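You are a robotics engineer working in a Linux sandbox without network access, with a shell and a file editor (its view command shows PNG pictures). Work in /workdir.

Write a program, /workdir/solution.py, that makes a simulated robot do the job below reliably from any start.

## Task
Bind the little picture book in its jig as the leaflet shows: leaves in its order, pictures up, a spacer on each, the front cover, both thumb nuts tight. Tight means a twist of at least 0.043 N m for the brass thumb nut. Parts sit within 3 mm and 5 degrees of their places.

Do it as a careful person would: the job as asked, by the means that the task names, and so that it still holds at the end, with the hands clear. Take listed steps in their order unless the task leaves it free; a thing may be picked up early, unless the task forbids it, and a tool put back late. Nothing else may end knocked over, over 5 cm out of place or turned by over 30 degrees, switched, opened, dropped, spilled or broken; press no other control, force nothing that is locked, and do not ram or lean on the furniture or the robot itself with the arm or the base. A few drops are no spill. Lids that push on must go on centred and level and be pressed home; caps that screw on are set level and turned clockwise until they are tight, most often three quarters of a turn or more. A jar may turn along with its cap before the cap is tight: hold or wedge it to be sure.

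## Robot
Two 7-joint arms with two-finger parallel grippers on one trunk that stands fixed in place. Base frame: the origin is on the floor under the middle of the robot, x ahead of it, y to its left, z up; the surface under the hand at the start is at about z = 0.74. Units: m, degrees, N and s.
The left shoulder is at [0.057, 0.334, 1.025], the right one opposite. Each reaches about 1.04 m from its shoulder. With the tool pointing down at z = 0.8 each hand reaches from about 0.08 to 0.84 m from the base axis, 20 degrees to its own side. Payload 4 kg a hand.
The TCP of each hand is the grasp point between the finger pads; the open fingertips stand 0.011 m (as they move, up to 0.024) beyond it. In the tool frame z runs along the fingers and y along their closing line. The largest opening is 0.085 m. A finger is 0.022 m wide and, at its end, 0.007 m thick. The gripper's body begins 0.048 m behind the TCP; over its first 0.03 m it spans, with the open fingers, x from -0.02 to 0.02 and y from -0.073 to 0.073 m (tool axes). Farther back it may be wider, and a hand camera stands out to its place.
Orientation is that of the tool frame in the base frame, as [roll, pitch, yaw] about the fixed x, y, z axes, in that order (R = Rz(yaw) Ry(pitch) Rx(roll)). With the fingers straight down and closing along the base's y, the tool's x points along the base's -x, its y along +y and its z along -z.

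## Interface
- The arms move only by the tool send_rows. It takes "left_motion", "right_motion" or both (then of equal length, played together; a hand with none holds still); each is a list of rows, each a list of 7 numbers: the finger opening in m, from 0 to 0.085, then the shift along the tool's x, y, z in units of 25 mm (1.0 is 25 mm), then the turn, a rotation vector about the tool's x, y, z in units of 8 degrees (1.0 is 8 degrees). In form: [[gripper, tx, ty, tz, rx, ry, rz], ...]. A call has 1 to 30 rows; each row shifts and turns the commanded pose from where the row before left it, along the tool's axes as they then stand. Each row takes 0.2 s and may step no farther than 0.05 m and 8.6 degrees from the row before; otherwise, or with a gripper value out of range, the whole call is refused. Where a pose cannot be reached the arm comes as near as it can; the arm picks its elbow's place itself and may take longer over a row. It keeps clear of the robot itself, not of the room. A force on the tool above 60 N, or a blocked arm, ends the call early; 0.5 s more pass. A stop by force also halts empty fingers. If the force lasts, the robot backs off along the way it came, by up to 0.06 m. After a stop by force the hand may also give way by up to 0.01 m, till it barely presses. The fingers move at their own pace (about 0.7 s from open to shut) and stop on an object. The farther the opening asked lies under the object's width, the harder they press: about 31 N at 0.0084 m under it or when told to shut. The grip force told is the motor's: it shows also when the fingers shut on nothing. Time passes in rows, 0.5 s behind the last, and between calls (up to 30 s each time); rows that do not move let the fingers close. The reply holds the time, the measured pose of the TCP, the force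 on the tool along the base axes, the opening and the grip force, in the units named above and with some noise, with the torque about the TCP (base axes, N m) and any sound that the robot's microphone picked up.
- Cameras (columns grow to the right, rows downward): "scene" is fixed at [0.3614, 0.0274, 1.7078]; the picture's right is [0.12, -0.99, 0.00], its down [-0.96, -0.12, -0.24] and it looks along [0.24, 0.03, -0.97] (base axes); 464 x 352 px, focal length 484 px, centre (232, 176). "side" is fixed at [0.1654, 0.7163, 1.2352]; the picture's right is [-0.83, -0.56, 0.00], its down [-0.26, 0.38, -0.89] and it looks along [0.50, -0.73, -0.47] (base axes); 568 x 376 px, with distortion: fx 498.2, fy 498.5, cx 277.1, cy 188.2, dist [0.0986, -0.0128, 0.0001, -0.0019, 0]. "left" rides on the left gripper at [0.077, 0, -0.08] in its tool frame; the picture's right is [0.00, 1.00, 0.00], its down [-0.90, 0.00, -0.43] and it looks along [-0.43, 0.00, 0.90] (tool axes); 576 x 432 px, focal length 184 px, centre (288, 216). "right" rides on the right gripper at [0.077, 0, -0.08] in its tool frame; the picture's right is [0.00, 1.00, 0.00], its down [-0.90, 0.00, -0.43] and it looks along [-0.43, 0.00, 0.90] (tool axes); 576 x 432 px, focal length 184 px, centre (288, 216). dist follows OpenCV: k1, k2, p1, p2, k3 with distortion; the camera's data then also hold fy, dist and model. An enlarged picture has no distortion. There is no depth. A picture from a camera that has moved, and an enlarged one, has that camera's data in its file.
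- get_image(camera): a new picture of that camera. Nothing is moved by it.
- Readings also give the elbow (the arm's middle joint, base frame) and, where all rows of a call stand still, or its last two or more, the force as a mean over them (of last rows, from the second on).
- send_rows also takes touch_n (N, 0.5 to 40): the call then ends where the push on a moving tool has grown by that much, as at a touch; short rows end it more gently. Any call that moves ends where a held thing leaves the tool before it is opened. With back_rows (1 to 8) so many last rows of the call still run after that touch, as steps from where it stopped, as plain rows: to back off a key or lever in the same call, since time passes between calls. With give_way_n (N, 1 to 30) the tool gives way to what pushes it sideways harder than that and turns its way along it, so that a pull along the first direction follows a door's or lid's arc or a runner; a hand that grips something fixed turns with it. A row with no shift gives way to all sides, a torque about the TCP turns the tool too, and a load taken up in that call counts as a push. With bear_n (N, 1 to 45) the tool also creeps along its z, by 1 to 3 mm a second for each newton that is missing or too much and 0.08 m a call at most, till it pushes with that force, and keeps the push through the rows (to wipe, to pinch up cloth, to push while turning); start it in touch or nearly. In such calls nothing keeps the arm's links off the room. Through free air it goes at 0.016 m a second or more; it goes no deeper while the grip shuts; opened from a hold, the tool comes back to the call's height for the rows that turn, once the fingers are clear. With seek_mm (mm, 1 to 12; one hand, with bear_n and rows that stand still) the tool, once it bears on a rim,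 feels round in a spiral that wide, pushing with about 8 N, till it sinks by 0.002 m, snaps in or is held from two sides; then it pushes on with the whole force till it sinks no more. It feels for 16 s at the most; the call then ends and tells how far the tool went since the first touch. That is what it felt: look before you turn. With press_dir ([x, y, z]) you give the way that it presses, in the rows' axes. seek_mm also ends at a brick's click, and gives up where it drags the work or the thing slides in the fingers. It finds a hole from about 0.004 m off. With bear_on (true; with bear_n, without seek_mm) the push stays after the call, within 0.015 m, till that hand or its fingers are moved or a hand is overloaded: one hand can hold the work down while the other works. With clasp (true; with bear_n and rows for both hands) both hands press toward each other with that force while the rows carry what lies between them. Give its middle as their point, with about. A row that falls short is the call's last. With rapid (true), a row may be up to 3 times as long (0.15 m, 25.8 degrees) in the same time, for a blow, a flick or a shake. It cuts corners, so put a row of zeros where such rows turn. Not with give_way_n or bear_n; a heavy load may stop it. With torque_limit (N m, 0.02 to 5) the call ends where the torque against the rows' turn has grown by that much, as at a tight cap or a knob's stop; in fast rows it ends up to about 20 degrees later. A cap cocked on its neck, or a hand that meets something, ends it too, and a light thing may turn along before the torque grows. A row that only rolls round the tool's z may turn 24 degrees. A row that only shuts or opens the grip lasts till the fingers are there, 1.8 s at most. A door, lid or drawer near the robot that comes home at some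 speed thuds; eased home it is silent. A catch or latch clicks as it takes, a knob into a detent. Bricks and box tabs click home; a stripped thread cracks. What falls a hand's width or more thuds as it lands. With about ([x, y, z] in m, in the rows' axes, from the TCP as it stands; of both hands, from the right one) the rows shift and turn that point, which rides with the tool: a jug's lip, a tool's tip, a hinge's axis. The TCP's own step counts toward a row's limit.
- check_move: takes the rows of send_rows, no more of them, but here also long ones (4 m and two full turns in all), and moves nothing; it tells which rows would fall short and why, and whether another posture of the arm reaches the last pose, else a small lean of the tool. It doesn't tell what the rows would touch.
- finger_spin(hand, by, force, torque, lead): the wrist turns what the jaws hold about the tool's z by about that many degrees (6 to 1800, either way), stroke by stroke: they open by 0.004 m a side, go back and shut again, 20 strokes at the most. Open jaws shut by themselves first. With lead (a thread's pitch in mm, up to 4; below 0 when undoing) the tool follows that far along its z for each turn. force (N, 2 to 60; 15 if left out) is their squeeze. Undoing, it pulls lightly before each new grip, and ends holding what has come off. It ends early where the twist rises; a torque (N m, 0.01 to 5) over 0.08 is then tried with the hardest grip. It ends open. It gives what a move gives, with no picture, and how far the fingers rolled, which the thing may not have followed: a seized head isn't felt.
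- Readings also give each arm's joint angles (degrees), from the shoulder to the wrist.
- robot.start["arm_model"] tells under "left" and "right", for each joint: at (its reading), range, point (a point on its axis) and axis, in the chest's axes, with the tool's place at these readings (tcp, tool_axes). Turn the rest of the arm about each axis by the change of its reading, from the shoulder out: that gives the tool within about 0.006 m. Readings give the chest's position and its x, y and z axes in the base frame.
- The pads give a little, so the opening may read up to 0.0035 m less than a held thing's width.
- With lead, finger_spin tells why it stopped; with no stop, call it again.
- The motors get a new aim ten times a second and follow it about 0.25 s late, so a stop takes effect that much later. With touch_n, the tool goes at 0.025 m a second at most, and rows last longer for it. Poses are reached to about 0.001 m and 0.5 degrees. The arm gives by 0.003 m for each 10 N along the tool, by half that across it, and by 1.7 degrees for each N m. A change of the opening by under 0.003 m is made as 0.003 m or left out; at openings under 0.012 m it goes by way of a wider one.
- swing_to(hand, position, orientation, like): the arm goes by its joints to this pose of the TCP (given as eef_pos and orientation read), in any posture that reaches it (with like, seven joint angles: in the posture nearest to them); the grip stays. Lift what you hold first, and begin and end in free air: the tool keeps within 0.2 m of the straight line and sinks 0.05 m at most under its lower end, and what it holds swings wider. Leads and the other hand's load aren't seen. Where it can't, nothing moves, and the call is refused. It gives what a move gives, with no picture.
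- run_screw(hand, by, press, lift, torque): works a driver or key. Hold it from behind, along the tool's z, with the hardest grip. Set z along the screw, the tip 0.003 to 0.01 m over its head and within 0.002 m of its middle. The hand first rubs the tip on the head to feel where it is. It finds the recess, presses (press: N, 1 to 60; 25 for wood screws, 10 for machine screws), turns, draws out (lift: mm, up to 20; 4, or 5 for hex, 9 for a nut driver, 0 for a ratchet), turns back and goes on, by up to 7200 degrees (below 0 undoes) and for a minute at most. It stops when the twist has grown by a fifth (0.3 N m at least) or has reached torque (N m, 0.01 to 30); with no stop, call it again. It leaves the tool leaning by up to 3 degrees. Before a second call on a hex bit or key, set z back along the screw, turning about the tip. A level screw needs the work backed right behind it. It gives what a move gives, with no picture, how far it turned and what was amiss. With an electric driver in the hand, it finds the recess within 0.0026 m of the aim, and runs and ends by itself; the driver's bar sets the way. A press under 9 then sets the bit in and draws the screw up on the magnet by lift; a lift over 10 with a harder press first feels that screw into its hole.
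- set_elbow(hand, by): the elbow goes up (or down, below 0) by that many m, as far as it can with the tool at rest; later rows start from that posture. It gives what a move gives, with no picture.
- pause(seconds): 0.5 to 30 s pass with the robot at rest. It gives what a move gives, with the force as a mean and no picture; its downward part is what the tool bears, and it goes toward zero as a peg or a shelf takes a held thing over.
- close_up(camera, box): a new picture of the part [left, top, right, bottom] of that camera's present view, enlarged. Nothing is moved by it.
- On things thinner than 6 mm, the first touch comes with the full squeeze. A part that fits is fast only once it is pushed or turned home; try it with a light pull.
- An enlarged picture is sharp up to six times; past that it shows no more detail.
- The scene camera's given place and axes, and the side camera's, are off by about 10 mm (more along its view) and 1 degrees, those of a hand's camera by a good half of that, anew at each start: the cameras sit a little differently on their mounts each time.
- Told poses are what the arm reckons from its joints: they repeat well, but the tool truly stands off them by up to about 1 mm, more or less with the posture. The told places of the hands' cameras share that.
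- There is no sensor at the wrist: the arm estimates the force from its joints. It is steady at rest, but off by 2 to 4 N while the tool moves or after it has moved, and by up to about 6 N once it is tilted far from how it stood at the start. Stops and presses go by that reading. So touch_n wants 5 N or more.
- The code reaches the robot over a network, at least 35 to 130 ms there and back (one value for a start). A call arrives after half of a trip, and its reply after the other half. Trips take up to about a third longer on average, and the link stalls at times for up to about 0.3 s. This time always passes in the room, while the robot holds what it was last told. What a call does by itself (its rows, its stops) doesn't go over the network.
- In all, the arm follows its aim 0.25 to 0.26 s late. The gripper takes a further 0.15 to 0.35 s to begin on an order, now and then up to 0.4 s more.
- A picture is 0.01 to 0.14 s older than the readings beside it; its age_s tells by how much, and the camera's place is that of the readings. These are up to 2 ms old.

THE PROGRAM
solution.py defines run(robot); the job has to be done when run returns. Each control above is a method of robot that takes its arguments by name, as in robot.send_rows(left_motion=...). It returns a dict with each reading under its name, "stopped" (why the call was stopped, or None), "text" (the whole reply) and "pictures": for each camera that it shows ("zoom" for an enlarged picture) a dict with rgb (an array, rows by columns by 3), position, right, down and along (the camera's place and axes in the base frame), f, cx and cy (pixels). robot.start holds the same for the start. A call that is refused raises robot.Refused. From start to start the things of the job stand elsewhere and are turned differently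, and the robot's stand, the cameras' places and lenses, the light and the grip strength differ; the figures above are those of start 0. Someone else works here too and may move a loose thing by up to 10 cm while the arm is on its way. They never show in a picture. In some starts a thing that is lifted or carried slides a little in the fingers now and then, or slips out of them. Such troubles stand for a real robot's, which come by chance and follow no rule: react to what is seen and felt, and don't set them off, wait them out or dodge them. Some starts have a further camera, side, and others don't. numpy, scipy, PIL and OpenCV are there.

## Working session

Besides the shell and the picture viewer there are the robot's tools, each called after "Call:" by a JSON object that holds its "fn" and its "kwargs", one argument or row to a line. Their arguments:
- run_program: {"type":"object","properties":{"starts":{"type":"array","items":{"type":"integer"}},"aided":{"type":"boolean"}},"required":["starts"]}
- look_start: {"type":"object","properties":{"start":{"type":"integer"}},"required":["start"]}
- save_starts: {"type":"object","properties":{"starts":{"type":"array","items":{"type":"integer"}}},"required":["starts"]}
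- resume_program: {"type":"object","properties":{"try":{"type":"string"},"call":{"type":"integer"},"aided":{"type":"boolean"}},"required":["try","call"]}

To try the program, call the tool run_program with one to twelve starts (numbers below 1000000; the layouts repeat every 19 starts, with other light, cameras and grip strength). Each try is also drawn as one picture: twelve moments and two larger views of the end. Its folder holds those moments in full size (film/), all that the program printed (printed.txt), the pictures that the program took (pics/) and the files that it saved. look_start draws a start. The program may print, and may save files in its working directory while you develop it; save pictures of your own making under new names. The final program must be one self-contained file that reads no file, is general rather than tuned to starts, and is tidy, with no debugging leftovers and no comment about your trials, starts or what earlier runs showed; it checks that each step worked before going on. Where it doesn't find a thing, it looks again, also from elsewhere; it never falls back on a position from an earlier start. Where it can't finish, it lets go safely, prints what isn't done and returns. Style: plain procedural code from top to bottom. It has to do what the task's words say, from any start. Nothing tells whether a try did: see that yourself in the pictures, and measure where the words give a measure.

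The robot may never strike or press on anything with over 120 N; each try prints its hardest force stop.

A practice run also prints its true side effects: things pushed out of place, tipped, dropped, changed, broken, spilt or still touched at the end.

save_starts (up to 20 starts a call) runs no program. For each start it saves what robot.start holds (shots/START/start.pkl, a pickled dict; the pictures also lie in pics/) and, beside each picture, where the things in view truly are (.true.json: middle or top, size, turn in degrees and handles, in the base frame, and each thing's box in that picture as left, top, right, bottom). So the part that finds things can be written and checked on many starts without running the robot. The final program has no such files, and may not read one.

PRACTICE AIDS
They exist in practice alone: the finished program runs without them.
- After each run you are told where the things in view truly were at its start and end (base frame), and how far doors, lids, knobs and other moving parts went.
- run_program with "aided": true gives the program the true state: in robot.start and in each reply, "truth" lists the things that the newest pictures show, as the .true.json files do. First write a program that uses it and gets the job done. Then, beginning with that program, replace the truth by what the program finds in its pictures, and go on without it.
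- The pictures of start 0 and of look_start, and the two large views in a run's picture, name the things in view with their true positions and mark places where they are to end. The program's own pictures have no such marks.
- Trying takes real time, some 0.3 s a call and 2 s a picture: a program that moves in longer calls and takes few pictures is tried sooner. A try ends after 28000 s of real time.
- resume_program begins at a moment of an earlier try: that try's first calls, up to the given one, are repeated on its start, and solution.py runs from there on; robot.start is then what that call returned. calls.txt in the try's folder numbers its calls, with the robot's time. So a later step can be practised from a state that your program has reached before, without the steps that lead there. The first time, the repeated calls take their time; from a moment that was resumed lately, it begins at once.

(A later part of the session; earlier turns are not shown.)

```bash
cd /workdir && ls && wc -l src/*.py && cat mk.sh && cat src/p3.py
```

```text
X13.pkl
dims.py
e1.py
e2.py
ed.py
lib0.py
mk.sh
mont.py
nutstat.py
off.py
ortho0.py
pics
plan_test.py
rec.py
res.sh
runs
shots
solution.py
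solution_dbg_033.py
solution_dbg_038.py
solution_dbg_039.py
solution_dbg_040.py
solution_dbg_044.py
src
src_old
src_v1
src_v2
src_v3
src_v4
src_v5
src_v6
src_v7
src_v8
src_v9
start0
stats.py
t1.py
t2.py
t3.py
t4.py
t_post2.py
t_post3.py
t_post4.py
t_post5.py
t_posts.py
t_top.py
v
    91 src/dbg.py
    33 src/drop.py
    24 src/e10.py
     8 src/e11.py
    39 src/e12.py
    14 src/e13.py
    22 src/e14.py
    12 src/e15.py
    19 src/e16.py
    33 src/e17.py
     9 src/e18.py
    11 src/e19.py
    15 src/e3.py
    10 src/e4.py
    11 src/e5.py
    10 src/e6.py
    26 src/e7.py
     8 src/e8.py
    22 src/e9.py
   333 src/p1.py
   540 src/p2.py
   826 src/p3.py
    12 src/res.py
   124 src/vis.py
  2252 total
#!/bin/sh
cd /workdir; cat src/p1.py src/p2.py src/p3.py src/dbg.py $1 > solution.py; python3 -m pyflakes solution.py 2>/dev/null; python3 -c "import ast;ast.parse(open('solution.py').read())"


def take_stock(kind, count):
    """Where the parts of a kind wait, looking from further places till all have been seen."""
    found = []
    for T in sightings(kind, count=count, least=0.7 if kind == "nut" else 0.62):
        if all(norm((middle(kind, T) - middle(kind, other))[:2]) > 0.025 for other in found):
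            found.append(T)
        if len(found) == count:
            break
    return found


def survey():
    """Find the jig and the parts, read the leaflet and calibrate both cameras; gives the order of the leaves."""
    S.jig = search("jig")
    S.leaflet = leaflet_behind(S.jig)
    order = read_leaflet()
    for hand in HANDS:
        aside = middle("jig", S.jig)[1] + 0.12 * SIDE[hand]
        visit(hand, pose(downward(MID_HEADING[hand]), (0.55, aside, TABLE + 0.24)))
        leaves = [(kind, T) for kind in LEAVES for T in spot(hand, kind)] or [("blue", search("blue"))]
        calibrate(hand, *min(leaves, key=lambda leaf: norm(middle(*leaf) - S.shoulder[hand])))
    S.jig = level(search("jig"))
    S.known = {kind: take_stock(kind, 1) for kind in LEAVES + ("cover",)}
    S.known["spacer"] = take_stock("spacer", len(LEAVES))
    S.known["nut"] = [pose(p=(*middle("nut", T)[:2], TABLE)) for T in take_stock("nut", 2)]
    S.rests = [(SPACER_REST if kind == "spacer" else LEAF_REST, level(shift(z=REST - T[2, 3]) @ T))
               for kind in S.known for T in S.known[kind] if kind != "nut"]
    orient_jig()
    S.leaflet[0, 3] = leaflet_behind(S.jig)[0, 3]
    return order


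# ---------------------------------------------------------------- holding things

def way_up(T):
    """The steepest direction that runs along the finger pads of a hand in this pose."""
    return (0, 0, 1) - T[2, 1] * T[:3, 1]


def take(hand, kind, T, grip, width):
    """Lower the open fingers around a part, shut them on it and lift it."""
    above = pose(p=0.014 * way_up(T @ grip))
    if creep(hand, inv(above) @ steer(hand, above @ T @ grip, 0.008)) > 0.0015:
        follow(hand, [shift(z=(fingertip(width) - fingertip(opening(hand)) - 1) * MM) @ tool(hand)])
    face = pose(p=middle(kind, T)) if kind == "nut" else T @ shift(z=bounds(kind)[1, 2] * MM)
    if apply(inv(face), fingertips(tool(hand), width))[:, 2].min() > 0:
        raise Setback(f"the fingers cannot get down beside the {NAMES[kind]}")
    set_jaw(hand, width - 0.004)
    held = inv(tool(hand)) @ T
    held[1, 3] = inv(grip)[1, 3]
    S.held = SimpleNamespace(hand=hand, kind=kind, pose=held, width=width)
    if not gripping():
        raise Setback(f"the fingers missed the {NAMES[kind]}")
    move(hand, shift(z=0.02) @ S.aim[hand], 0.008)
    S.misses = 0


def gripping():
    return S.held is not None and -0.002 < opening(S.held.hand) - S.held.width < 0.003


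def in_hand():
    """Where the held part is now."""
    hand, kind = S.held.hand, S.held.kind
    if not gripping():
        raise Setback(f"the {NAMES[kind]} has left the fingers")
    view = look(hand, corners(kind, tool(hand) @ S.held.pose, 12))
    view.blockers += posts()
    guess = view.tool @ S.held.pose
    if kind == "nut":
        results = [fit(shape, guess, (3, 3, 0.01, 0.1, 0.1, 0.1), [view], widest=4, loose=shape == "crown")
                   for shape in RINGS]
    else:
        results = [fit(kind, guess, (4, 1, 3, 3, 6, 2), [view], widest=4)]
        if results[0].quality < 0.75:
            results.append(fit(kind, guess, (10, 2, 6, 10, 20, 3), [view], widest=12))
    result = max(results, key=lambda result: result.quality)
    if result.quality < 0.5:
        raise Setback(f"the {NAMES[kind]} cannot be made out in the fingers")
    S.held.pose = inv(view.tool) @ result.pose
    return result.pose


def release(hand):
    set_jaw(hand, opening(hand) + 0.01)
    S.held = None
    move(hand, raised(hand, S.aim[hand], CLEAR + 0.005), 0.01)


def put_back():
    """Lay the held part down where it came from, as level as the arm can."""
    hand, kind, held = S.held.hand, S.held.kind, S.held.pose
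    if kind == "nut":
        goals = [pose(downward(*angles)) for angles in product(range(0, 360, 30), range(LEANS[0], LEANS[1] + 1, 2))]
    else:
        goals = [home @ inv(held) @ pose(rot("y", tip))
                 for home in both_ways(kind, S.home) for tip in range(-40, 41, 5)]
    heights, options = relief(S.height), []
    for goal in goals:
        goal = pose(p=middle(kind, S.home) - middle(kind, goal @ held)) @ goal
        goal = shift(z=S.home[2, 3] - corners(kind, goal @ held)[:, 2].min()) @ goal
        fall = max(0.0, TABLE + 0.001 - fingertips(goal, S.held.width)[:, 2].min())
        goal = shift(z=fall) @ goal
        cramped = clearance(heights, apply(goal, underside(S.held.width)[1])) < 0.002
        options.append((strain(hand, [goal]) + 3 * slant(goal @ held) + 3 * fall / MM + 1000 * cramped, goal))
    if not ranked(options):
        raise Setback(f"the {NAMES[kind]} cannot be taken back to its place")
    goal = ranked(options)[0][1]
    travel(hand, shift(z=0.015) @ goal)
    creep(hand, shift(z=-0.0005) @ goal)
    S.last_seen = middle(kind, S.home)
    release(hand)


def let_go():
    """After a setback: put down what is still held, open the fingers and lift them clear."""
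    for hand in HANDS:
        try:
            if gripping() and S.held.hand == hand:
                put_back()
        except Setback as trouble:
            print(f"Setback: {trouble}")
            if gripping():
                creep(hand, shift(z=TABLE - tool(hand)[2, 3]) @ S.aim[hand])
        if S.held and S.held.hand == hand:
            S.last_seen, S.held = middle(S.held.kind, tool(hand) @ S.held.pose), None
        if fingertips(tool(hand), opening(hand))[:, 2].min() < CLEAR:
            set_jaw(hand, max(S.jaw[hand], opening(hand) + 0.006 * (S.reading[hand + "_gripper_force"] > 3)))
            follow(hand, path(hand, S.aim[hand], drawn_in(hand, raised(hand, S.aim[hand], CLEAR + 0.005)), 0.01))


def regroup(trouble):
    """Report a setback, let go and give both arms a fresh posture."""
    print(f"Setback: {trouble}")
    let_go()
    for hand in HANDS:
        try:
            park(hand)
        except Setback as further:
            print(f"Setback: {further}")
        unfold(hand)


def next_part(kind):
    """The place where the next part of a kind was seen at the start, if it was."""
    S.home = S.known[kind].pop(0) if S.known[kind] else None
    S.last_seen = None if S.home is None else middle(kind, S.home)
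    return S.home


def find_part(kind):
    """Find a part that is not where it was thought to be, passing over those that still wait or are in place."""
    others = [middle(kind, T) for T in S.known[kind] + (fastened() if kind == "nut" else [])]

    def astray(T):
        return T is not None and all(norm((middle(kind, T) - other)[:2]) > 0.012 for other in others)

    for T in filter(astray, sightings(kind, S.last_seen, len(others) + 1, (0.0, 0.02, 0.04))):
        T = examine(kind, T)
        if astray(T):
            S.home, S.last_seen = level(T) if S.home is None else S.home, middle(kind, T)
            return T
    if not S.known[kind]:
        raise Setback(f"the {NAMES[kind]} is nowhere to be seen")
    return next_part(kind)


# ---------------------------------------------------------------- leaves, spacers and the cover

def flat_grip(kind, x, heading, lean):
    """The tool's pose in the frame of a flat part that it holds across its width."""
    angle = np.radians(abs(lean)) + 1e-6
    depth = 2.5 + 0.4 * PAD * np.sin(angle)
    height = depth + bounds(kind)[1, 2] / 2
    behind = -height * np.tan(angle)
    ahead = min(height / np.tan(angle), 2 * PAD / np.cos(angle) + behind)
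    way = 1 if lean >= 0 else -1
    corner = np.array([-way * (ahead + behind) / 2, 0, -depth])
    tcp = corner - downward(0, lean) @ (-way * PAD, 0, fingertip(2 * HALF * MM))
    return pose(rot("z", heading), (x * MM, 0, 0)) @ pose(downward(0, lean), tcp * MM)


def plan_flat(kind, T):
    """The hand and grip that reach both the part and the posts, as upright as can be.

    Where the jig is far off, the part is threaded with a slight tilt, which its holes allow.
    """
    for tilt in (0, 3, 5, 7):
        options = []
        for start, heading, lean in product(both_ways(kind, T), (0, 180), range(-12, 31, 2)):
            grip = flat_grip(kind, 0 if kind == "spacer" else -24, heading, lean)
            for hand, way in product(HANDS, (-1, 1)):
                end = S.jig @ pose(rot("x", way * tilt))
                stops = [shift(z=z) @ P @ grip for P in (end, start) for z in (0.045, 0)]
                options.append((strain(hand, stops) + abs(lean) * (1 if lean > 0 else 2), hand, start, grip))
        if ranked(options):
            return ranked(options)[0][1:]
    raise Setback(f"the {NAMES[kind]} is out of reach")


def on_rest(kind, T):
    return slant(T) < (5 if kind == "spacer" else 2.5) and abs(T[2, 3] - REST) < 0.003


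def pick_flat(kind, T):
    hand, T, grip = plan_flat(kind, T)
    use(hand)
    S.jaw[hand] = 2 * HALF * MM + GAP
    travel(hand, shift(z=0.045) @ T @ grip)
    result = fit(kind, T, (10, 10, 5, 1, 1, 8), [look(hand, corners(kind, T, 14))])
    if result.quality < 0.6:
        raise Setback(f"the {NAMES[kind]} is not where it was")
    take(hand, kind, result.pose, grip, 2 * HALF * MM)
    in_hand()


def threaded(T):
    """Is a flat part in this pose face up with both holes on the posts?"""
    holes = apply(inv(S.jig) @ T, grid([0], (-HOLE_Y, HOLE_Y), [0]) * MM) / MM
    off = norm(holes[:, :2] - [[0, -HOLE_Y], [0, HOLE_Y]], axis=1).max()
    return slant(T) < 30 and holes[:, 2].max() < POST_TOP - 2 and off < 2.5


def thread_flat(layer):
    """Lower the held part over the posts and let it drop onto the stack; gives where it then lies."""
    hand, kind = S.held.hand, S.held.kind

    def over(height, x=0.0, y=0.0):
        for tilt in sorted(range(-9, 10), key=abs):
            part = S.jig @ pose(rot("x", tilt), np.array([x, y, POST_TOP + abs(tilt) / 3]) * MM)
            goal = part @ inv(S.held.pose)
            if stretch(hand, goal) < REACH and -goal[2, 2] > np.cos(np.radians(40)):
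                return shift(z=height * MM) @ goal
        raise Setback(f"the {NAMES[kind]} has turned too far in the fingers")

    for x, y in ((0, 0), (0, 0), (0.7, 0), (-0.7, 0), (0, 0.7), (0, -0.7)):
        for back in (0, 30, -30):
            travel(hand, over(9, back))
            if measure_jig(hand, (in_hand(), *(bounds(kind) + [[-1.5], [1.5]]))):
                break
        else:
            raise Setback("the jig is not where it was")
        aim = steer(hand, over(2.5, x, y), 0.0065)
        drop = apply(inv(S.jig), fingertips(tool(hand), opening(hand)))[:, 2].min() - (layer + 1) * MM
        aim = shift(z=-min(drop, (POST_TOP + 2 - layer) * MM)) @ aim
        short = creep(hand, aim)
        if threaded(in_hand()):
            break
    else:
        raise Setback(f"the {NAMES[kind]} does not go on the posts")
    for aside in circle(4)[[0, 2, 1, 3]] * 0.8 * MM:
        if short > 0.002:       # a hole has caught on the shoulder below the thread
            move(hand, shift(z=short + 0.0015) @ pose(p=aside) @ aim, 0.003)
            short = creep(hand, pose(p=aside) @ aim, 0.002)
    release(hand)
    S.last_seen = middle(kind, S.jig)
    S.height = max(S.height, layer + bounds(kind)[1, 2])
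    return in_stack(hand, kind, layer) if measure_jig(hand) else None


def in_stack(hand, kind, layer):
    """The pose of a part if it is seen to lie flat in its place in the stack, else None."""
    place = S.jig @ shift(z=layer * MM)
    view = look(hand, corners(kind, place, 12))
    view.blockers += posts()
    result = fit(kind, place, (2, 2, 8, 5, 5, 3), [view])
    return result.pose if result.quality > 0.65 and seated(kind, result.pose, layer) else None


def like_jig(kind, T):
    """Of the two poses of a part whose ends look alike, the one that points the jig's way."""
    return end_for_end(kind, T) if kind in ("spacer", "back") and T[:3, 0] @ S.jig[:3, 0] < 0 else T


def seated(kind, T, layer):
    off = (corners(kind, inv(S.jig) @ like_jig(kind, T)) - corners(kind, shift(z=layer * MM))) / MM
    flat = abs(off[:, 2]).max() < (3 if kind == "spacer" else 2)        # a small part's height is hard to judge
    return flat and norm(off.mean(0)[:2]) < 2.8 and norm(off[:, :2], axis=1).max() < 5


def add_flat(kind, layer):
    """Bring one flat part into the stack, whatever befalls it on the way."""
    T = next_part(kind)
    for _ in range(16):
        try:
            T = recover_flat(kind, layer) if T is None else T
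            if seated(kind, T, layer):
                S.top = S.top if kind == "spacer" else (kind, layer)
                return
            pick_flat(kind, T)
            T = thread_flat(layer)
        except Setback as trouble:
            regroup(trouble)
            T = None
    raise Setback(f"the {NAMES[kind]} could not be put in its place")


# ---------------------------------------------------------------- setting things right

def relief(layer):
    """A height map, in cells of 1 mm, of the rests, the waiting parts, the jig and the book."""
    boxes = [(S.jig, (JIG[0], -JIG[2], JIG_FOOT), (JIG[1], JIG[2], -1)),
             (S.jig, (FAR, -HALF, 0), (NEAR, HALF, layer)),
             (S.jig, (FAR, -HALF, 0), (STEP - 2, HALF, LEAF * np.ceil(layer / LEAF))), *posts()]
    boxes += [(T, *bounds(kind)) for kind in S.known for T in S.known[kind]]
    for rest, T in S.rests:
        boxes += [(T, *ridge) for ridge in rest[1:]]
        boxes += [(pose(T[:3, :3], (T + beside)[:3, 3] / 2), *rest[0]) for other, beside in S.rests
                  if other == rest and norm((beside - T)[:3, 3]) < 0.09]
    heights = np.full((2000, 2000), TABLE, np.float32)
    heights[abs(np.arange(2000) - cells(middle("jig", S.jig))[1]) > ROOM] = TABLE + 0.13
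    margin = np.array([1.5, 1.5, 0])
< truncated lines 390-537 >
... 0.01))
    take(hand, kind, T, grip, width)
    in_hand()
    put_back()


def recover_flat(kind, layer, rubs=3):
    """Find a flat part that has gone astray and make ready for a new try; gives where the part then lies."""
    find_jig()
    T = in_stack(visit(*vantage(middle(kind, S.jig))), kind, layer)
    T = find_part(kind) if T is None else T
    if seated(kind, T, layer):
        return T
    if rubs and threaded(like_jig(kind, T)):
        settle(kind, T, layer)
        return recover_flat(kind, layer, rubs - 1)
    S.misses += 1
    if S.misses > 1 or not on_rest(kind, T):
        fetch_home(kind, T, layer)
        T = S.home
    square_book()
    return T


def recover_nut():
    """Find a nut that has gone astray and stand it on its open end where it waited; gives its pose.

    Picked up with the hand leaning one way and put down with it leaning the other, it tips by a quarter turn.
    """
    for _ in range(5):
        T = find_part("nut")
        if slant(T) < 10 and norm((T - S.home)[:3, 3]) < 0.015:
            return pose(p=T[:3, 3])
        S.misses += 1
        fetch_home("nut", T, STACK + COVER)
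    raise Setback("the thumb nut will not stand up")


def fit_top(hand):
    """Fit the uppermost leaf or cover of the book, which may have slid lengthwise over the fences."""
    kind, layer = S.top
    place = S.jig @ shift(z=layer * MM)
    view = look(hand, corners(kind, place, 20))
    view.blockers += posts()
    if kind == "cover":
        view.blockers += [(post_tip(y), (-NUT_R, -NUT_R, -7), (NUT_R, NUT_R, NUT_H)) for y in (-HOLE_Y, HOLE_Y)]
    elif kind in LEAVES:
        view.blockers.append((place @ shift(z=STUB * MM), *(bounds("spacer") + [[-1.5], [1.5]])))
    return max((fit(kind, place @ shift(x * MM), (6, 6, 8, 5, 5, 8), [view]) for x in (0, 8, -8, 16, -16)),
               key=lambda result: result.quality)


def near_jig(kind, T):
    return norm((middle(kind, T) - middle(kind, S.jig))[:2]) < 0.06


def reseat_book(T):
    """Take the whole book by its sides, set it square in the jig and slide it off the fence that it rides on."""
    downhill = np.clip(T[:2, 2] * 0.06, -0.002, 0.002)
    inside = near_jig(S.top[0], T)
    height = S.jig[2, 3] + 0.001 if inside else max(TABLE + COVER * MM, apply(T, (FAR / 2 * MM, 0, -S.top[1] * MM))[2])
    T = pose(rot("z", yaw_of(T)), (*T[:2, 3], height))
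    options = []
    for hand, heading, lean in product(HANDS, (0, 180), range(-12, 31, 2)):
        grip = flat_grip("cover", (FAR + NEAR) / 2, heading, lean)
        stops = [shift(z=z) @ P @ grip for P in (T, S.jig) for z in (0.035, 0)]
        options.append((strain(hand, stops) + abs(lean), hand, grip))
    _, hand, grip = min(options, key=lambda option: option[0])
    use(hand)
    S.jaw[hand] = 0.07
    travel(hand, shift(z=0.035) @ T @ grip)
    creep(hand, T @ grip)
    set_jaw(hand, 0.052)
    move(hand, shift(z=0.004) @ S.aim[hand], 0.003)
    if not inside:
        travel(hand, shift(z=0.01) @ S.jig @ grip)
    creep(hand, shift(z=-0.0055) @ steer(hand, shift(z=0.005) @ S.jig @ grip, 0.002), 0.001)
    follow(hand, [shift(*downhill * share) @ S.aim[hand] for share in (0.5, 1)])
    release(hand)


def square_book():
    """See to it that the book, as far as it is stacked, lies flat between the jig's fences."""
    kind, layer = S.top
    for aside in (0, 0, 0.05, -0.05, 0, 0.05, -0.05):
        find_jig()
        hand = visit(*vantage(middle(kind, S.jig), aside))
        top = fit_top(hand)
        found = [top.pose] if top.quality > 0.55 else [
            T for lift in (0.01, -0.01) for T in spot(hand, kind, 4, lift + layer * MM)
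            if kind != "back" or near_jig(kind, T)]
        if found and seated(kind, found[0], layer):
            return
        if found:
            reseat_book(like_jig(kind, found[0]))
    raise Setback(f"the book does not lie flat in the jig with the {NAMES[kind]} on top")


# ---------------------------------------------------------------- thumb nuts

def nut_grip(heading, lean):
    """The tool's pose in the frame of an upright nut, with the fingertips just above its lower rim."""
    corner = np.array([0.24 * lean - PAD, 0, 2.5])
    tcp = corner - downward(0, lean) @ (-PAD, 0, fingertip(2 * NUT_R * MM))
    return pose(rot("z", heading)) @ pose(downward(0, lean), tcp * MM)


def plan_nut(y, T=None):
    """The hand, heading and lean for turning a nut on this post, and the headings for picking it up at T."""
    for leans in ([0], range(6, 28, 3)):
        options = []
        for lean, hand in product(leans, HANDS):
            sweep = (-STROKE / 2, 0, STROKE / 2) if lean else (-65, 0, 65)
            cost, heading = min((strain(hand, [shift(z=z) @ post_tip(y) @ nut_grip(heading + turn, lean)
                                               for turn in sweep for z in (0.014, -0.008)]), heading)
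                                for heading in range(-90, 91, 10))
            picks = [(0, heading)] if T is None else sorted(
                (strain(hand, [shift(z=z) @ T @ nut_grip(pick, lean) for z in (0.035, 0)]), pick)
                for pick in range(-135, 136, 45))
            reachable = [pick for effort, pick in picks if np.isfinite(effort)]
            options.append((cost + picks[0][0] / 4 + lean, hand, heading, lean, reachable))
        if ranked(options):
            return ranked(options)[0][1:]
    raise Setback("a thumb nut or its post is out of reach")


def stroke(hand, nut, degrees, sink=0.0):
    """Turn the hand clockwise about the nut's axis, aiming lower by sink in mm."""
    steps = np.linspace(0, degrees, int(np.ceil(abs(degrees) / 6)) + 1)[1:]
    start = shift(z=-sink * MM) @ inv(nut) @ S.aim[hand]
    stopped = follow(hand, [nut @ pose(rot("z", -step)) @ start for step in steps])
    if stopped and "left the tool" not in stopped:
        raise Setback(f"the {hand} hand was stopped: {stopped}")


def spin(hand, degrees):
    """Let the wrist turn the nut, then wind back; gives how far it got if the nut held it back."""
    before = S.reading[hand + "_joint angles"][6]
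    S.reading = reply = S.robot.finger_spin(hand=hand, by=degrees, force=20, torque=TIGHT, lead=PITCH)
    S.aim[hand] = tool(hand)
    set_jaw(hand, 0.024)
    back = SIDE[hand] * (before - S.reading[hand + "_joint angles"][6])
    follow(hand, [S.aim[hand] @ pose(rot("z", step)) for step in np.linspace(0, back, int(abs(back) / 8) + 2)[1:]])
    return reply["fingers rolled"] if "twist" in (reply["stopped"] or "") else None


def pick_nut(hand, T, grip):
    use(hand)
    S.jaw[hand] = 0.026
    travel(hand, shift(z=0.035) @ T @ grip)
    result = fit("nut", T, (10, 10, 0.3, 0.1, 0.1, 0.1), [look(hand, corners("nut", T, 14))], widest=9)
    if result.quality < 0.6:
        raise Setback("the thumb nut is not where it was")
    take(hand, "nut", result.pose, grip, 2 * NUT_R * MM)
    in_hand()


def cover_picture(hand):
    """The colours around the cover's punched end, and where they can be seen."""
    face = apply(S.jig, grid(range(-60, 16), range(-32, 33), [STACK + COVER]) * MM)
    colours, seen = rectify(look(hand, face), face.reshape(76, 65, 3))
    return np.log(colours + 6), seen


def set_nut(hand, y, heading):
    """Set the held nut level on a post; gives where it then is.

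    Its rim is first touched on the post's tip. Once it has gone on, it sits clearly lower
    than that, and the book comes along if it is drawn away.
    """
    def sight(height):
        if not measure_jig(hand, (in_hand(), *bounds("nut"))):
            raise Setback("the jig is not where it was")
        if norm((S.held.pose - as_picked)[:3, 3]) > 0.002:
            raise Setback("the thumb nut has slid in the fingers")
        return find_tip(hand, pose(p=(*post_tip(y)[:2, 3], height)))

    def lower(tip, aside, above):
        goal = shift(z=above) @ tip @ pose(p=rot("z", heading) @ (*aside, 0) * MM) @ turn @ inv(S.held.pose)
        creep(hand, shift(z=-above - 0.006) @ steer(hand, goal, 0.006), 0.001)
        if not gripping():
            raise Setback("the thumb nut has left the fingers")
        return pose(p=(tool(hand) @ S.held.pose)[:3, 3])

    def draw_away():
        touching = S.aim[hand]
        travel(hand, lookout)
        if np.mean(norm(cover_picture(hand)[0] - before, axis=-1)[seen] > 0.5) > 0.3:
            move(hand, raised(hand, touching, CLEAR))
            creep(hand, touching, 0.002)
            release(hand)
            raise Setback("the book came along with the thumb nut")

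    as_picked = S.held.pose
    turn = pose(rot("z", heading - heading_of(hand, S.aim[hand]) + yaw_of(S.aim[hand] @ as_picked)))
    lookout = pose(p=rot("z", heading) @ (-0.012, 0, 0.014)) @ post_tip(y) @ turn @ inv(as_picked)
    travel(hand, lookout)
    before, seen = cover_picture(hand)
    for aside in ((0, 0), (0, 0), (0.8, 0), (-0.8, 0), (0, 0.8), (0, -0.8)):
        height = post_tip(y)[2, 3]
        rim = lower(sight(height), (0, 4.4), 0.003)[2, 3]
        draw_away()
        if abs(rim - height) < 0.0028:
            nut = lower(sight(rim), aside, 0.0015)
            if nut[2, 3] < rim - 0.0012:
                return nut
            draw_away()
    raise Setback("the thumb nut does not go on the post")


def start_nut(y, T, tries):
    """Pick up a nut, set it on a post and give it its first turn."""
    hand, heading, lean, picks = plan_nut(y, T)
    pick_nut(hand, T, nut_grip(picks[tries % len(picks)], lean))
    nut = set_nut(hand, y, heading + STROKE / 2)
    S.held = None
    stroke(hand, nut, STROKE)
    S.thread_left = THREAD - PITCH * STROKE / 360
    release(hand)


def nut_on_post(hand, nut, heading):
    """Measure a nut on its post from both ends of a stroke, with the hand open; None if it is not there."""
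    views = []
    for turn in (-STROKE / 2, STROKE / 2):
        stroke(hand, nut, heading_of(hand, S.aim[hand]) - heading - turn)
        views.append(look(hand, corners("nut", nut, 10)))
    result = fit("crown", nut, (2, 2, 6, 0.1, 0.1, 0.1), views, widest=4, loose=True)
    return pose(p=result.pose[:3, 3]) if result.quality > 0.45 else None


def nut_gap(hand, nut, heading):
    """Where a nut that has to be on its post is, and how far above the cover in mm."""
    nut = nut_on_post(hand, nut, heading)
    if nut is None:
        raise Setback("the thumb nut is not on its post")
    return nut, (nut[2, 3] - S.jig[2, 3]) / MM - STACK - COVER


def spin_tight(hand, heading, nut):
    """Run a nut down with an upright hand, till the wrist twice in a row feels that it is tight."""
    felt = False
    for _ in range(10):
        nut, gap = nut_gap(hand, nut, heading)
        if felt and gap > SEATED:
            raise Setback("the thumb nut jams above the cover")
        nut = shift(z=-min(0.5, gap) * MM) @ nut
        stroke(hand, nut, STROKE / 2)
        move(hand, nut @ nut_grip(heading, 0))
        rolled = spin(hand, 90 if felt else 720)
        if felt and rolled is not None and rolled < 45:
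            return
        felt = rolled is not None
    raise Setback("the thumb nut does not get tight")


def turn_on(hand, heading, lean, nut, degrees):
    """Take a fresh grip on a nut and turn it, bearing down so that the book stays in the jig."""
    stroke(hand, nut, heading_of(hand, S.aim[hand]) - heading)
    move(hand, nut @ nut_grip(heading, lean))
    set_jaw(hand, 0.009)
    stroke(hand, nut, degrees, 1.5)
    if opening(hand) / MM > 2 * NUT_R - 1.5:
        S.thread_left -= PITCH * (heading - heading_of(hand, tool(hand))) / 360
    S.jaw[hand] = 0.024
    follow(hand, [S.aim[hand]] * 3 + [shift(z=0.0015) @ S.aim[hand]])


def stroke_tight(hand, heading, lean, nut):
    """Run a nut down with a leaning hand.

    Its wrist cannot tell the nut's twist from the post's, so it turns on past the end of the thread,
    in short strokes. There the pads slip on the knurl, which takes more twist than the job asks.
    """
    nut, gap = nut_gap(hand, nut, heading)
    if gap > max(0.0, S.thread_left) + SEATED:
        S.thread_left = min(gap + 1, THREAD)
    for _ in range(8):
        at_first = S.thread_left
        for _ in range(6):
            if S.thread_left > -OVERRUN:
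                lower = min(gap, 1 + at_first - S.thread_left) * MM
                degrees = STROKE if S.thread_left > PITCH / 3 else STROKE / 2
                turn_on(hand, heading + STROKE / 2, lean, shift(z=-lower) @ nut, degrees)
        nut, gap = nut_gap(hand, nut, heading)
        if gap > max(0.0, S.thread_left) + SEATED:
            raise Setback("the thumb nut stands too high")
        if S.thread_left <= -OVERRUN:
            return
    raise Setback("the thumb nut does not get tight")


def tighten_nut(y):
    """Run the nut on this post down tight; tells whether there is one."""
    hand, heading, lean, _ = plan_nut(y)
    nut = shift(z=-0.004) @ post_tip(y)
    use(hand)
    S.jaw[hand] = 0.026
    travel(hand, shift(z=0.022) @ nut @ nut_grip(heading - STROKE / 2, lean))
    nut = nut_on_post(hand, nut, heading)
    if nut is None:
        return False
    creep(hand, nut @ nut_grip(heading + STROKE / 2, lean))
    if lean:
        stroke_tight(hand, heading, lean, nut)
    else:
        spin_tight(hand, heading, nut)
    move(hand, raised(hand, S.aim[hand], CLEAR + 0.01), 0.01)
    return True


def add_nut(y):
    """Screw a nut tight on one post, whatever befalls it on the way."""
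    T, S.thread_left = next_part("nut"), THREAD
    for tries in range(16):
        try:
            square_book()
            if T is not None:
                start_nut(y, T, tries)
            if tighten_nut(y):
                S.nuts.append(y)
                return
            T = recover_nut()
        except Setback as trouble:
            regroup(trouble)
            T = None
    raise Setback("a thumb nut could not be screwed on")


# ---------------------------------------------------------------- the job

def prepare():
    for hand in reversed(HANDS):
        unfold(hand)
    for _ in range(3):
        try:
            return survey()
        except Setback as trouble:
            print(f"Setback: {trouble}")
    raise Setback("the work place could not be surveyed")


def run(robot):
    set_up(robot)
    left = ["the leaves and spacers", "the front cover", "the thumb nuts"]
    try:
        for count, colour in enumerate(prepare()):
            add_flat(colour, count * LEAF)
            add_flat("spacer", count * LEAF + STUB)
        left.pop(0)
        add_flat("cover", STACK)
        left.pop(0)
        add_nut(-HOLE_Y)
        add_nut(HOLE_Y)
        left = ["the book's seat in the jig"]
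        square_book()
        print("The book is bound and both thumb nuts are tight.")
    except (Setback, robot.Refused) as trouble:
        print(f"Not finished: {', '.join(left)} ({trouble}).")
    for hand in HANDS:
        try:
            let_go()
            park(hand)
        except Setback as trouble:
            print(f"The {hand} hand is not parked: {trouble}")
```

```bash
cd /workdir && sed -n 306,545p src/p3.py
```

```text
             (S.jig, (FAR, -HALF, 0), (STEP - 2, HALF, LEAF * np.ceil(layer / LEAF))), *posts()]
    boxes += [(T, *bounds(kind)) for kind in S.known for T in S.known[kind]]
    for rest, T in S.rests:
        boxes += [(T, *ridge) for ridge in rest[1:]]
        boxes += [(pose(T[:3, :3], (T + beside)[:3, 3] / 2), *rest[0]) for other, beside in S.rests
                  if other == rest and norm((beside - T)[:3, 3]) < 0.09]
    heights = np.full((2000, 2000), TABLE, np.float32)
    heights[abs(np.arange(2000) - cells(middle("jig", S.jig))[1]) > ROOM] = TABLE + 0.13
    margin = np.array([1.5, 1.5, 0])
    solids = [apply(T, grid(*zip(low - margin, high + margin)) * MM) for T, low, high in boxes]
    for points in sorted(solids, key=lambda points: points[:, 2].max()):
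        cv2.fillConvexPoly(heights, cv2.convexHull(cells(points)), float(points[:, 2].max()))
    return heights


def cells(points):
    return np.int32(np.rint(points[..., :2] / MM + (0, 1000)))


def clearance(heights, points):
    where = cells(points)
    return (points[..., 2] - heights[where[..., 1], where[..., 0]]).min(-1)


@lru_cache
def underside(width):
    """Points on the fingertips, and on the rest of the hand, that can meet something as it takes this width."""
    half, tip, across = width / MM / 2, fingertip(width), np.linspace(-PAD, PAD, 5)
    tips = np.vstack([grid(across, (half + 1, half + 4, half + 7), [tip]),
                      grid(across, [half + 7 + GAP / MM / 2], [fingertip(width + GAP)])])
    body = np.vstack([grid((-8, 0, 8), (half + 17, half + 24), [tip - 18]),
                      grid(range(-20, 21, 8), np.arange(half + 4, half + 38, 8), [tip - 38]),
                      grid(range(-40, 33, 8), range(4, 45, 8), [-47]), grid(range(-56, 101, 8), (4, 12, 20), [-60]),
                      grid([-56], range(4, 53, 16), range(-200, -60, 20))])
    return [np.vstack([points, points * (1, -1, 1)]) * MM for points in (tips, body)]


def sunk(G, width, depth, heights):
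    """A hand's pose with the fingertips let down past G by this depth, or as far as there is room; None if none."""
    tips, body = underside(width)
    G = G @ shift(z=-fingertip(width) * MM)
    sinks = -np.arange(-14, depth, 0.5)[:, None] * MM * way_up(G)
    free = np.cumprod(clearance(heights, apply(G, tips) + sinks[:, None]) > -0.0003).sum()
    G = pose(p=sinks[free - 1]) @ G
    return G if free and clearance(heights, apply(G, body)) > 0.002 else None


def flat_pinches(kind, T, hold, half, heights):
    """Ways to pinch a fallen flat part at one place, as (flaw, tool pose, width): the more edge covered, the better."""
    low, high = bounds(kind)
    rims = block_edges(low[0], high[0] if kind in ("spacer", "cover") else STEP, HALF, high[2], high[2], np.zeros(3))
    rims = np.array([rim[:, :3] for rim in (rims[2:] if half == HALF else rims[:2])]) * MM
    for roll, heading, lean in product(range(-20, 21, 5), (0, 180), range(-30, 31, 5)):
        sine, cosine = np.sin(np.radians(abs(roll))), np.cos(np.radians(roll))
        width = (2 * half * cosine + high[2] * sine) * MM
        G = T @ hold @ pose(rot("x", roll) @ downward(heading, lean), (0, 0, high[2] * MM))
        G = sunk(G, width, high[2] + 2.5 + half * sine, heights)
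        if G is None or -G[2, 2] < 0.8:
            continue
        tips = apply(G, underside(width)[0])
        grounded = clearance(heights, tips) < 0.0005        # then the tips have to bear down
        if grounded and half == HALF and tips[:, 2].min() > S.jig[2, 3] - 0.0004:
            G, grounded = shift(z=0.0012) @ G, False        # but astride the book they would pinch it too
        x, _, z = np.moveaxis(apply(inv(G) @ T, rims) / MM, -1, 0)
        covered = ((abs(x) < PAD) * np.clip(fingertip(width) - z - 0.7, 0, 3.5)).sum(1).min()
        if covered > 2:
            yield 400 / covered + abs(roll) + abs(lean) / 4, shift(z=-0.002 * grounded) @ G, width


def nut_pinches(T, turn, heights):
    """Ways to pinch a fallen nut from one side, as (flaw, tool pose, width): the easier to stand it up, the better."""
    heading = np.degrees(np.arctan2(T[1, 2], T[0, 2])) + turn
    for lean, offset in product((LEANS[0], -15, 0, 15, 30, 40), range(-8, 9, 2)):
        ahead, across, down = T[:3, 2] @ downward(heading, lean)
        by_ends = abs(across) > 0.98
        width = (NUT_H if by_ends else 2 * NUT_R) * MM
        G = sunk(pose(downward(heading, lean), middle("nut", T)) @ shift(offset * MM), width, 5.5, heights)
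        if G is None or (abs(across) > 0.2 and not by_ends):
            continue
        x, _, z = middle("nut", inv(G) @ T) / MM
        inside = min(PAD - abs(x), fingertip(width) - z)
        needed = 180 if by_ends else np.degrees(np.arctan2(ahead, -down))
        if inside > 1.5:
            yield 100 / inside + 2 * abs(needed - np.clip(needed, *LEANS)) + abs(lean) / 4, G, width


def plan_pinches(kind, T, heights):
    """The best hand, grip and width for each place where a fallen part can be pinched, best first."""
    if kind == "nut":
        places = [nut_pinches(T, turn, heights) for turn in range(0, 360, 15)]
    elif kind == "spacer":
        places = [flat_pinches(kind, T, shift(x * MM), HALF, heights) for x in (-10, 0, 10)]
        places += [flat_pinches(kind, T, pose(rot("z", 90), (0, y * MM, 0)), SPACER_HALF, heights)
                   for y in range(-28, 29, 7)]
    else:
        places = [flat_pinches(kind, T, shift(x * MM), HALF, heights) for x in range(-99, -14, 7)]
    choices = []
    for pinches in places:
        options = []
        for (flaw, G, width), hand in product(pinches, HANDS):
            grip = inv(T) @ G
            there = strain(hand, [shift(z=0.03) @ G, G])
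            back = min(50, *(strain(hand, [home @ grip]) for home in both_ways(kind, S.home)))
            overhang = middle(kind, inv(grip))[0] / MM
            options.append((flaw + there + back + max(overhang / 8, -overhang / 3), hand, grip, width))
        choices += ranked(options)[:1]
    return [choice[1:] for choice in ranked(choices)]


def rub(kind, T, point, ways, heights):
    """Draw a part through these shifts, with the shut fingers on a point of its face."""
    options = []
    for hand, heading, lean in product(HANDS, range(-90, 91, 15), range(0, 31, 6)):
        G = pose(downward(heading, lean), point) @ shift(PAD * (lean > 0) * MM, 0, -fingertip(0) * MM)
        room = min(0.002, clearance(heights, apply(G, np.vstack(underside(0)))))
        options.append((strain(hand, [G]) + lean - 10 * room / MM, hand, G))
    if not ranked(options):
        raise Setback(f"the {NAMES[kind]} is out of reach")
    _, hand, G = ranked(options)[0]
    use(hand)
    S.jaw[hand] = 0.0
    travel(hand, shift(z=0.015) @ G, max(CLEAR, corners(kind, T)[:, 2].max() + 0.01))
    creep(hand, shift(z=-0.01) @ G, 0.002)
    follow(hand, [pose(p=way) @ S.aim[hand] for way in ways], bear_n=5)
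    move(hand, raised(hand, S.aim[hand], CLEAR + 0.02))


def coax(kind, T, heights):
    """Slide a fallen part a little way toward free room."""
    low, high = bounds(kind)
    around = grid(np.arange(low[0] - 12, high[0] + 13, 3), np.arange(low[1] - 12, high[1] + 13, 3), [0])
    around = apply(turned_nut(T) if kind == "nut" else T, around * MM)
    way = min((rot("z", angle) @ (0.015, 0, 0) for angle in range(0, 360, 30)),
              key=lambda way: np.maximum(0, -clearance(heights, (around + way)[:, None])).sum())
    rub(kind, T, middle(kind, T), np.linspace(way / 10, way, 10), heights)


def settle(kind, T, layer):
    """Work a part off the shoulders of the posts, in widening circles."""
    circles = np.tile(circle(8), (2, 1)) * np.linspace(1, 2, 16)[:, None] * MM
    rub(kind, T, apply(T, (0, 0, STUB * MM)), circles, relief(layer))


def fetch_home(kind, T, layer):
    """Take a fallen part back to where it waited; each miss in a row calls for another way of doing it."""
    heights = relief(layer)
    choices = plan_pinches(kind, T, heights) if S.misses % 3 else []
    if not choices:
        coax(kind, T, heights)
        T = find_part(kind)
        choices = plan_pinches(kind, T, heights)
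    if not choices:
        raise Setback(f"there is no room for the fingers beside the {NAMES[kind]}")
    hand, grip, width = choices[min(len(choices) - 1, 2 * (S.misses % 3 == 2))]
    use(hand)
    S.jaw[hand] = width + GAP
    travel(hand, pose(p=0.035 * way_up(T @ grip)) @ T @ grip, max(CLEAR, corners(kind, T)[:, 2].max() + 0.01))
    take(hand, kind, T, grip, width)
    in_hand()
    put_back()


def recover_flat(kind, layer, rubs=3):
    """Find a flat part that has gone astray and make ready for a new try; gives where the part then lies."""
    find_jig()
    T = in_stack(visit(*vantage(middle(kind, S.jig))), kind, layer)
    T = find_part(kind) if T is None else T
    if seated(kind, T, layer):
        return T
    if rubs and threaded(like_jig(kind, T)):
        settle(kind, T, layer)
        return recover_flat(kind, layer, rubs - 1)
    S.misses += 1
    if S.misses > 1 or not on_rest(kind, T):
        fetch_home(kind, T, layer)
        T = S.home
    square_book()
    return T


def recover_nut():
    """Find a nut that has gone astray and stand it on its open end where it waited; gives its pose.

    Picked up with the hand leaning one way and put down with it leaning the other, it tips by a quarter turn.
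    """
    for _ in range(5):
        T = find_part("nut")
        if slant(T) < 10 and norm((T - S.home)[:3, 3]) < 0.015:
            return pose(p=T[:3, 3])
        S.misses += 1
        fetch_home("nut", T, STACK + COVER)
    raise Setback("the thumb nut will not stand up")


def fit_top(hand):
    """Fit the uppermost leaf or cover of the book, which may have slid lengthwise over the fences."""
    kind, layer = S.top
    place = S.jig @ shift(z=layer * MM)
    view = look(hand, corners(kind, place, 20))
    view.blockers += posts()
    if kind == "cover":
        view.blockers += [(post_tip(y), (-NUT_R, -NUT_R, -7), (NUT_R, NUT_R, NUT_H)) for y in (-HOLE_Y, HOLE_Y)]
    elif kind in LEAVES:
        view.blockers.append((place @ shift(z=STUB * MM), *(bounds("spacer") + [[-1.5], [1.5]])))
    return max((fit(kind, place @ shift(x * MM), (6, 6, 8, 5, 5, 8), [view]) for x in (0, 8, -8, 16, -16)),
               key=lambda result: result.quality)


def near_jig(kind, T):
    return norm((middle(kind, T) - middle(kind, S.jig))[:2]) < 0.06


def reseat_book(T):
    """Take the whole book by its sides, set it square in the jig and slide it off the fence that it rides on."""
    downhill = np.clip(T[:2, 2] * 0.06, -0.002, 0.002)
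    inside = near_jig(S.top[0], T)
    height = S.jig[2, 3] + 0.001 if inside else max(TABLE + COVER * MM, apply(T, (FAR / 2 * MM, 0, -S.top[1] * MM))[2])
    T = pose(rot("z", yaw_of(T)), (*T[:2, 3], height))
    options = []
    for hand, heading, lean in product(HANDS, (0, 180), range(-12, 31, 2)):
        grip = flat_grip("cover", (FAR + NEAR) / 2, heading, lean)
        stops = [shift(z=z) @ P @ grip for P in (T, S.jig) for z in (0.035, 0)]
        options.append((strain(hand, stops) + abs(lean), hand, grip))
    _, hand, grip = min(options, key=lambda option: option[0])
    use(hand)
    S.jaw[hand] = 0.07
    travel(hand, shift(z=0.035) @ T @ grip)
    creep(hand, T @ grip)
    set_jaw(hand, 0.052)
    move(hand, shift(z=0.004) @ S.aim[hand], 0.003)
    if not inside:
        travel(hand, shift(z=0.01) @ S.jig @ grip)
    creep(hand, shift(z=-0.0055) @ steer(hand, shift(z=0.005) @ S.jig @ grip, 0.002), 0.001)
    follow(hand, [shift(*downhill * share) @ S.aim[hand] for share in (0.5, 1)])
    release(hand)


def square_book():
    """See to it that the book, as far as it is stacked, lies flat between the jig's fences."""
    kind, layer = S.top
```

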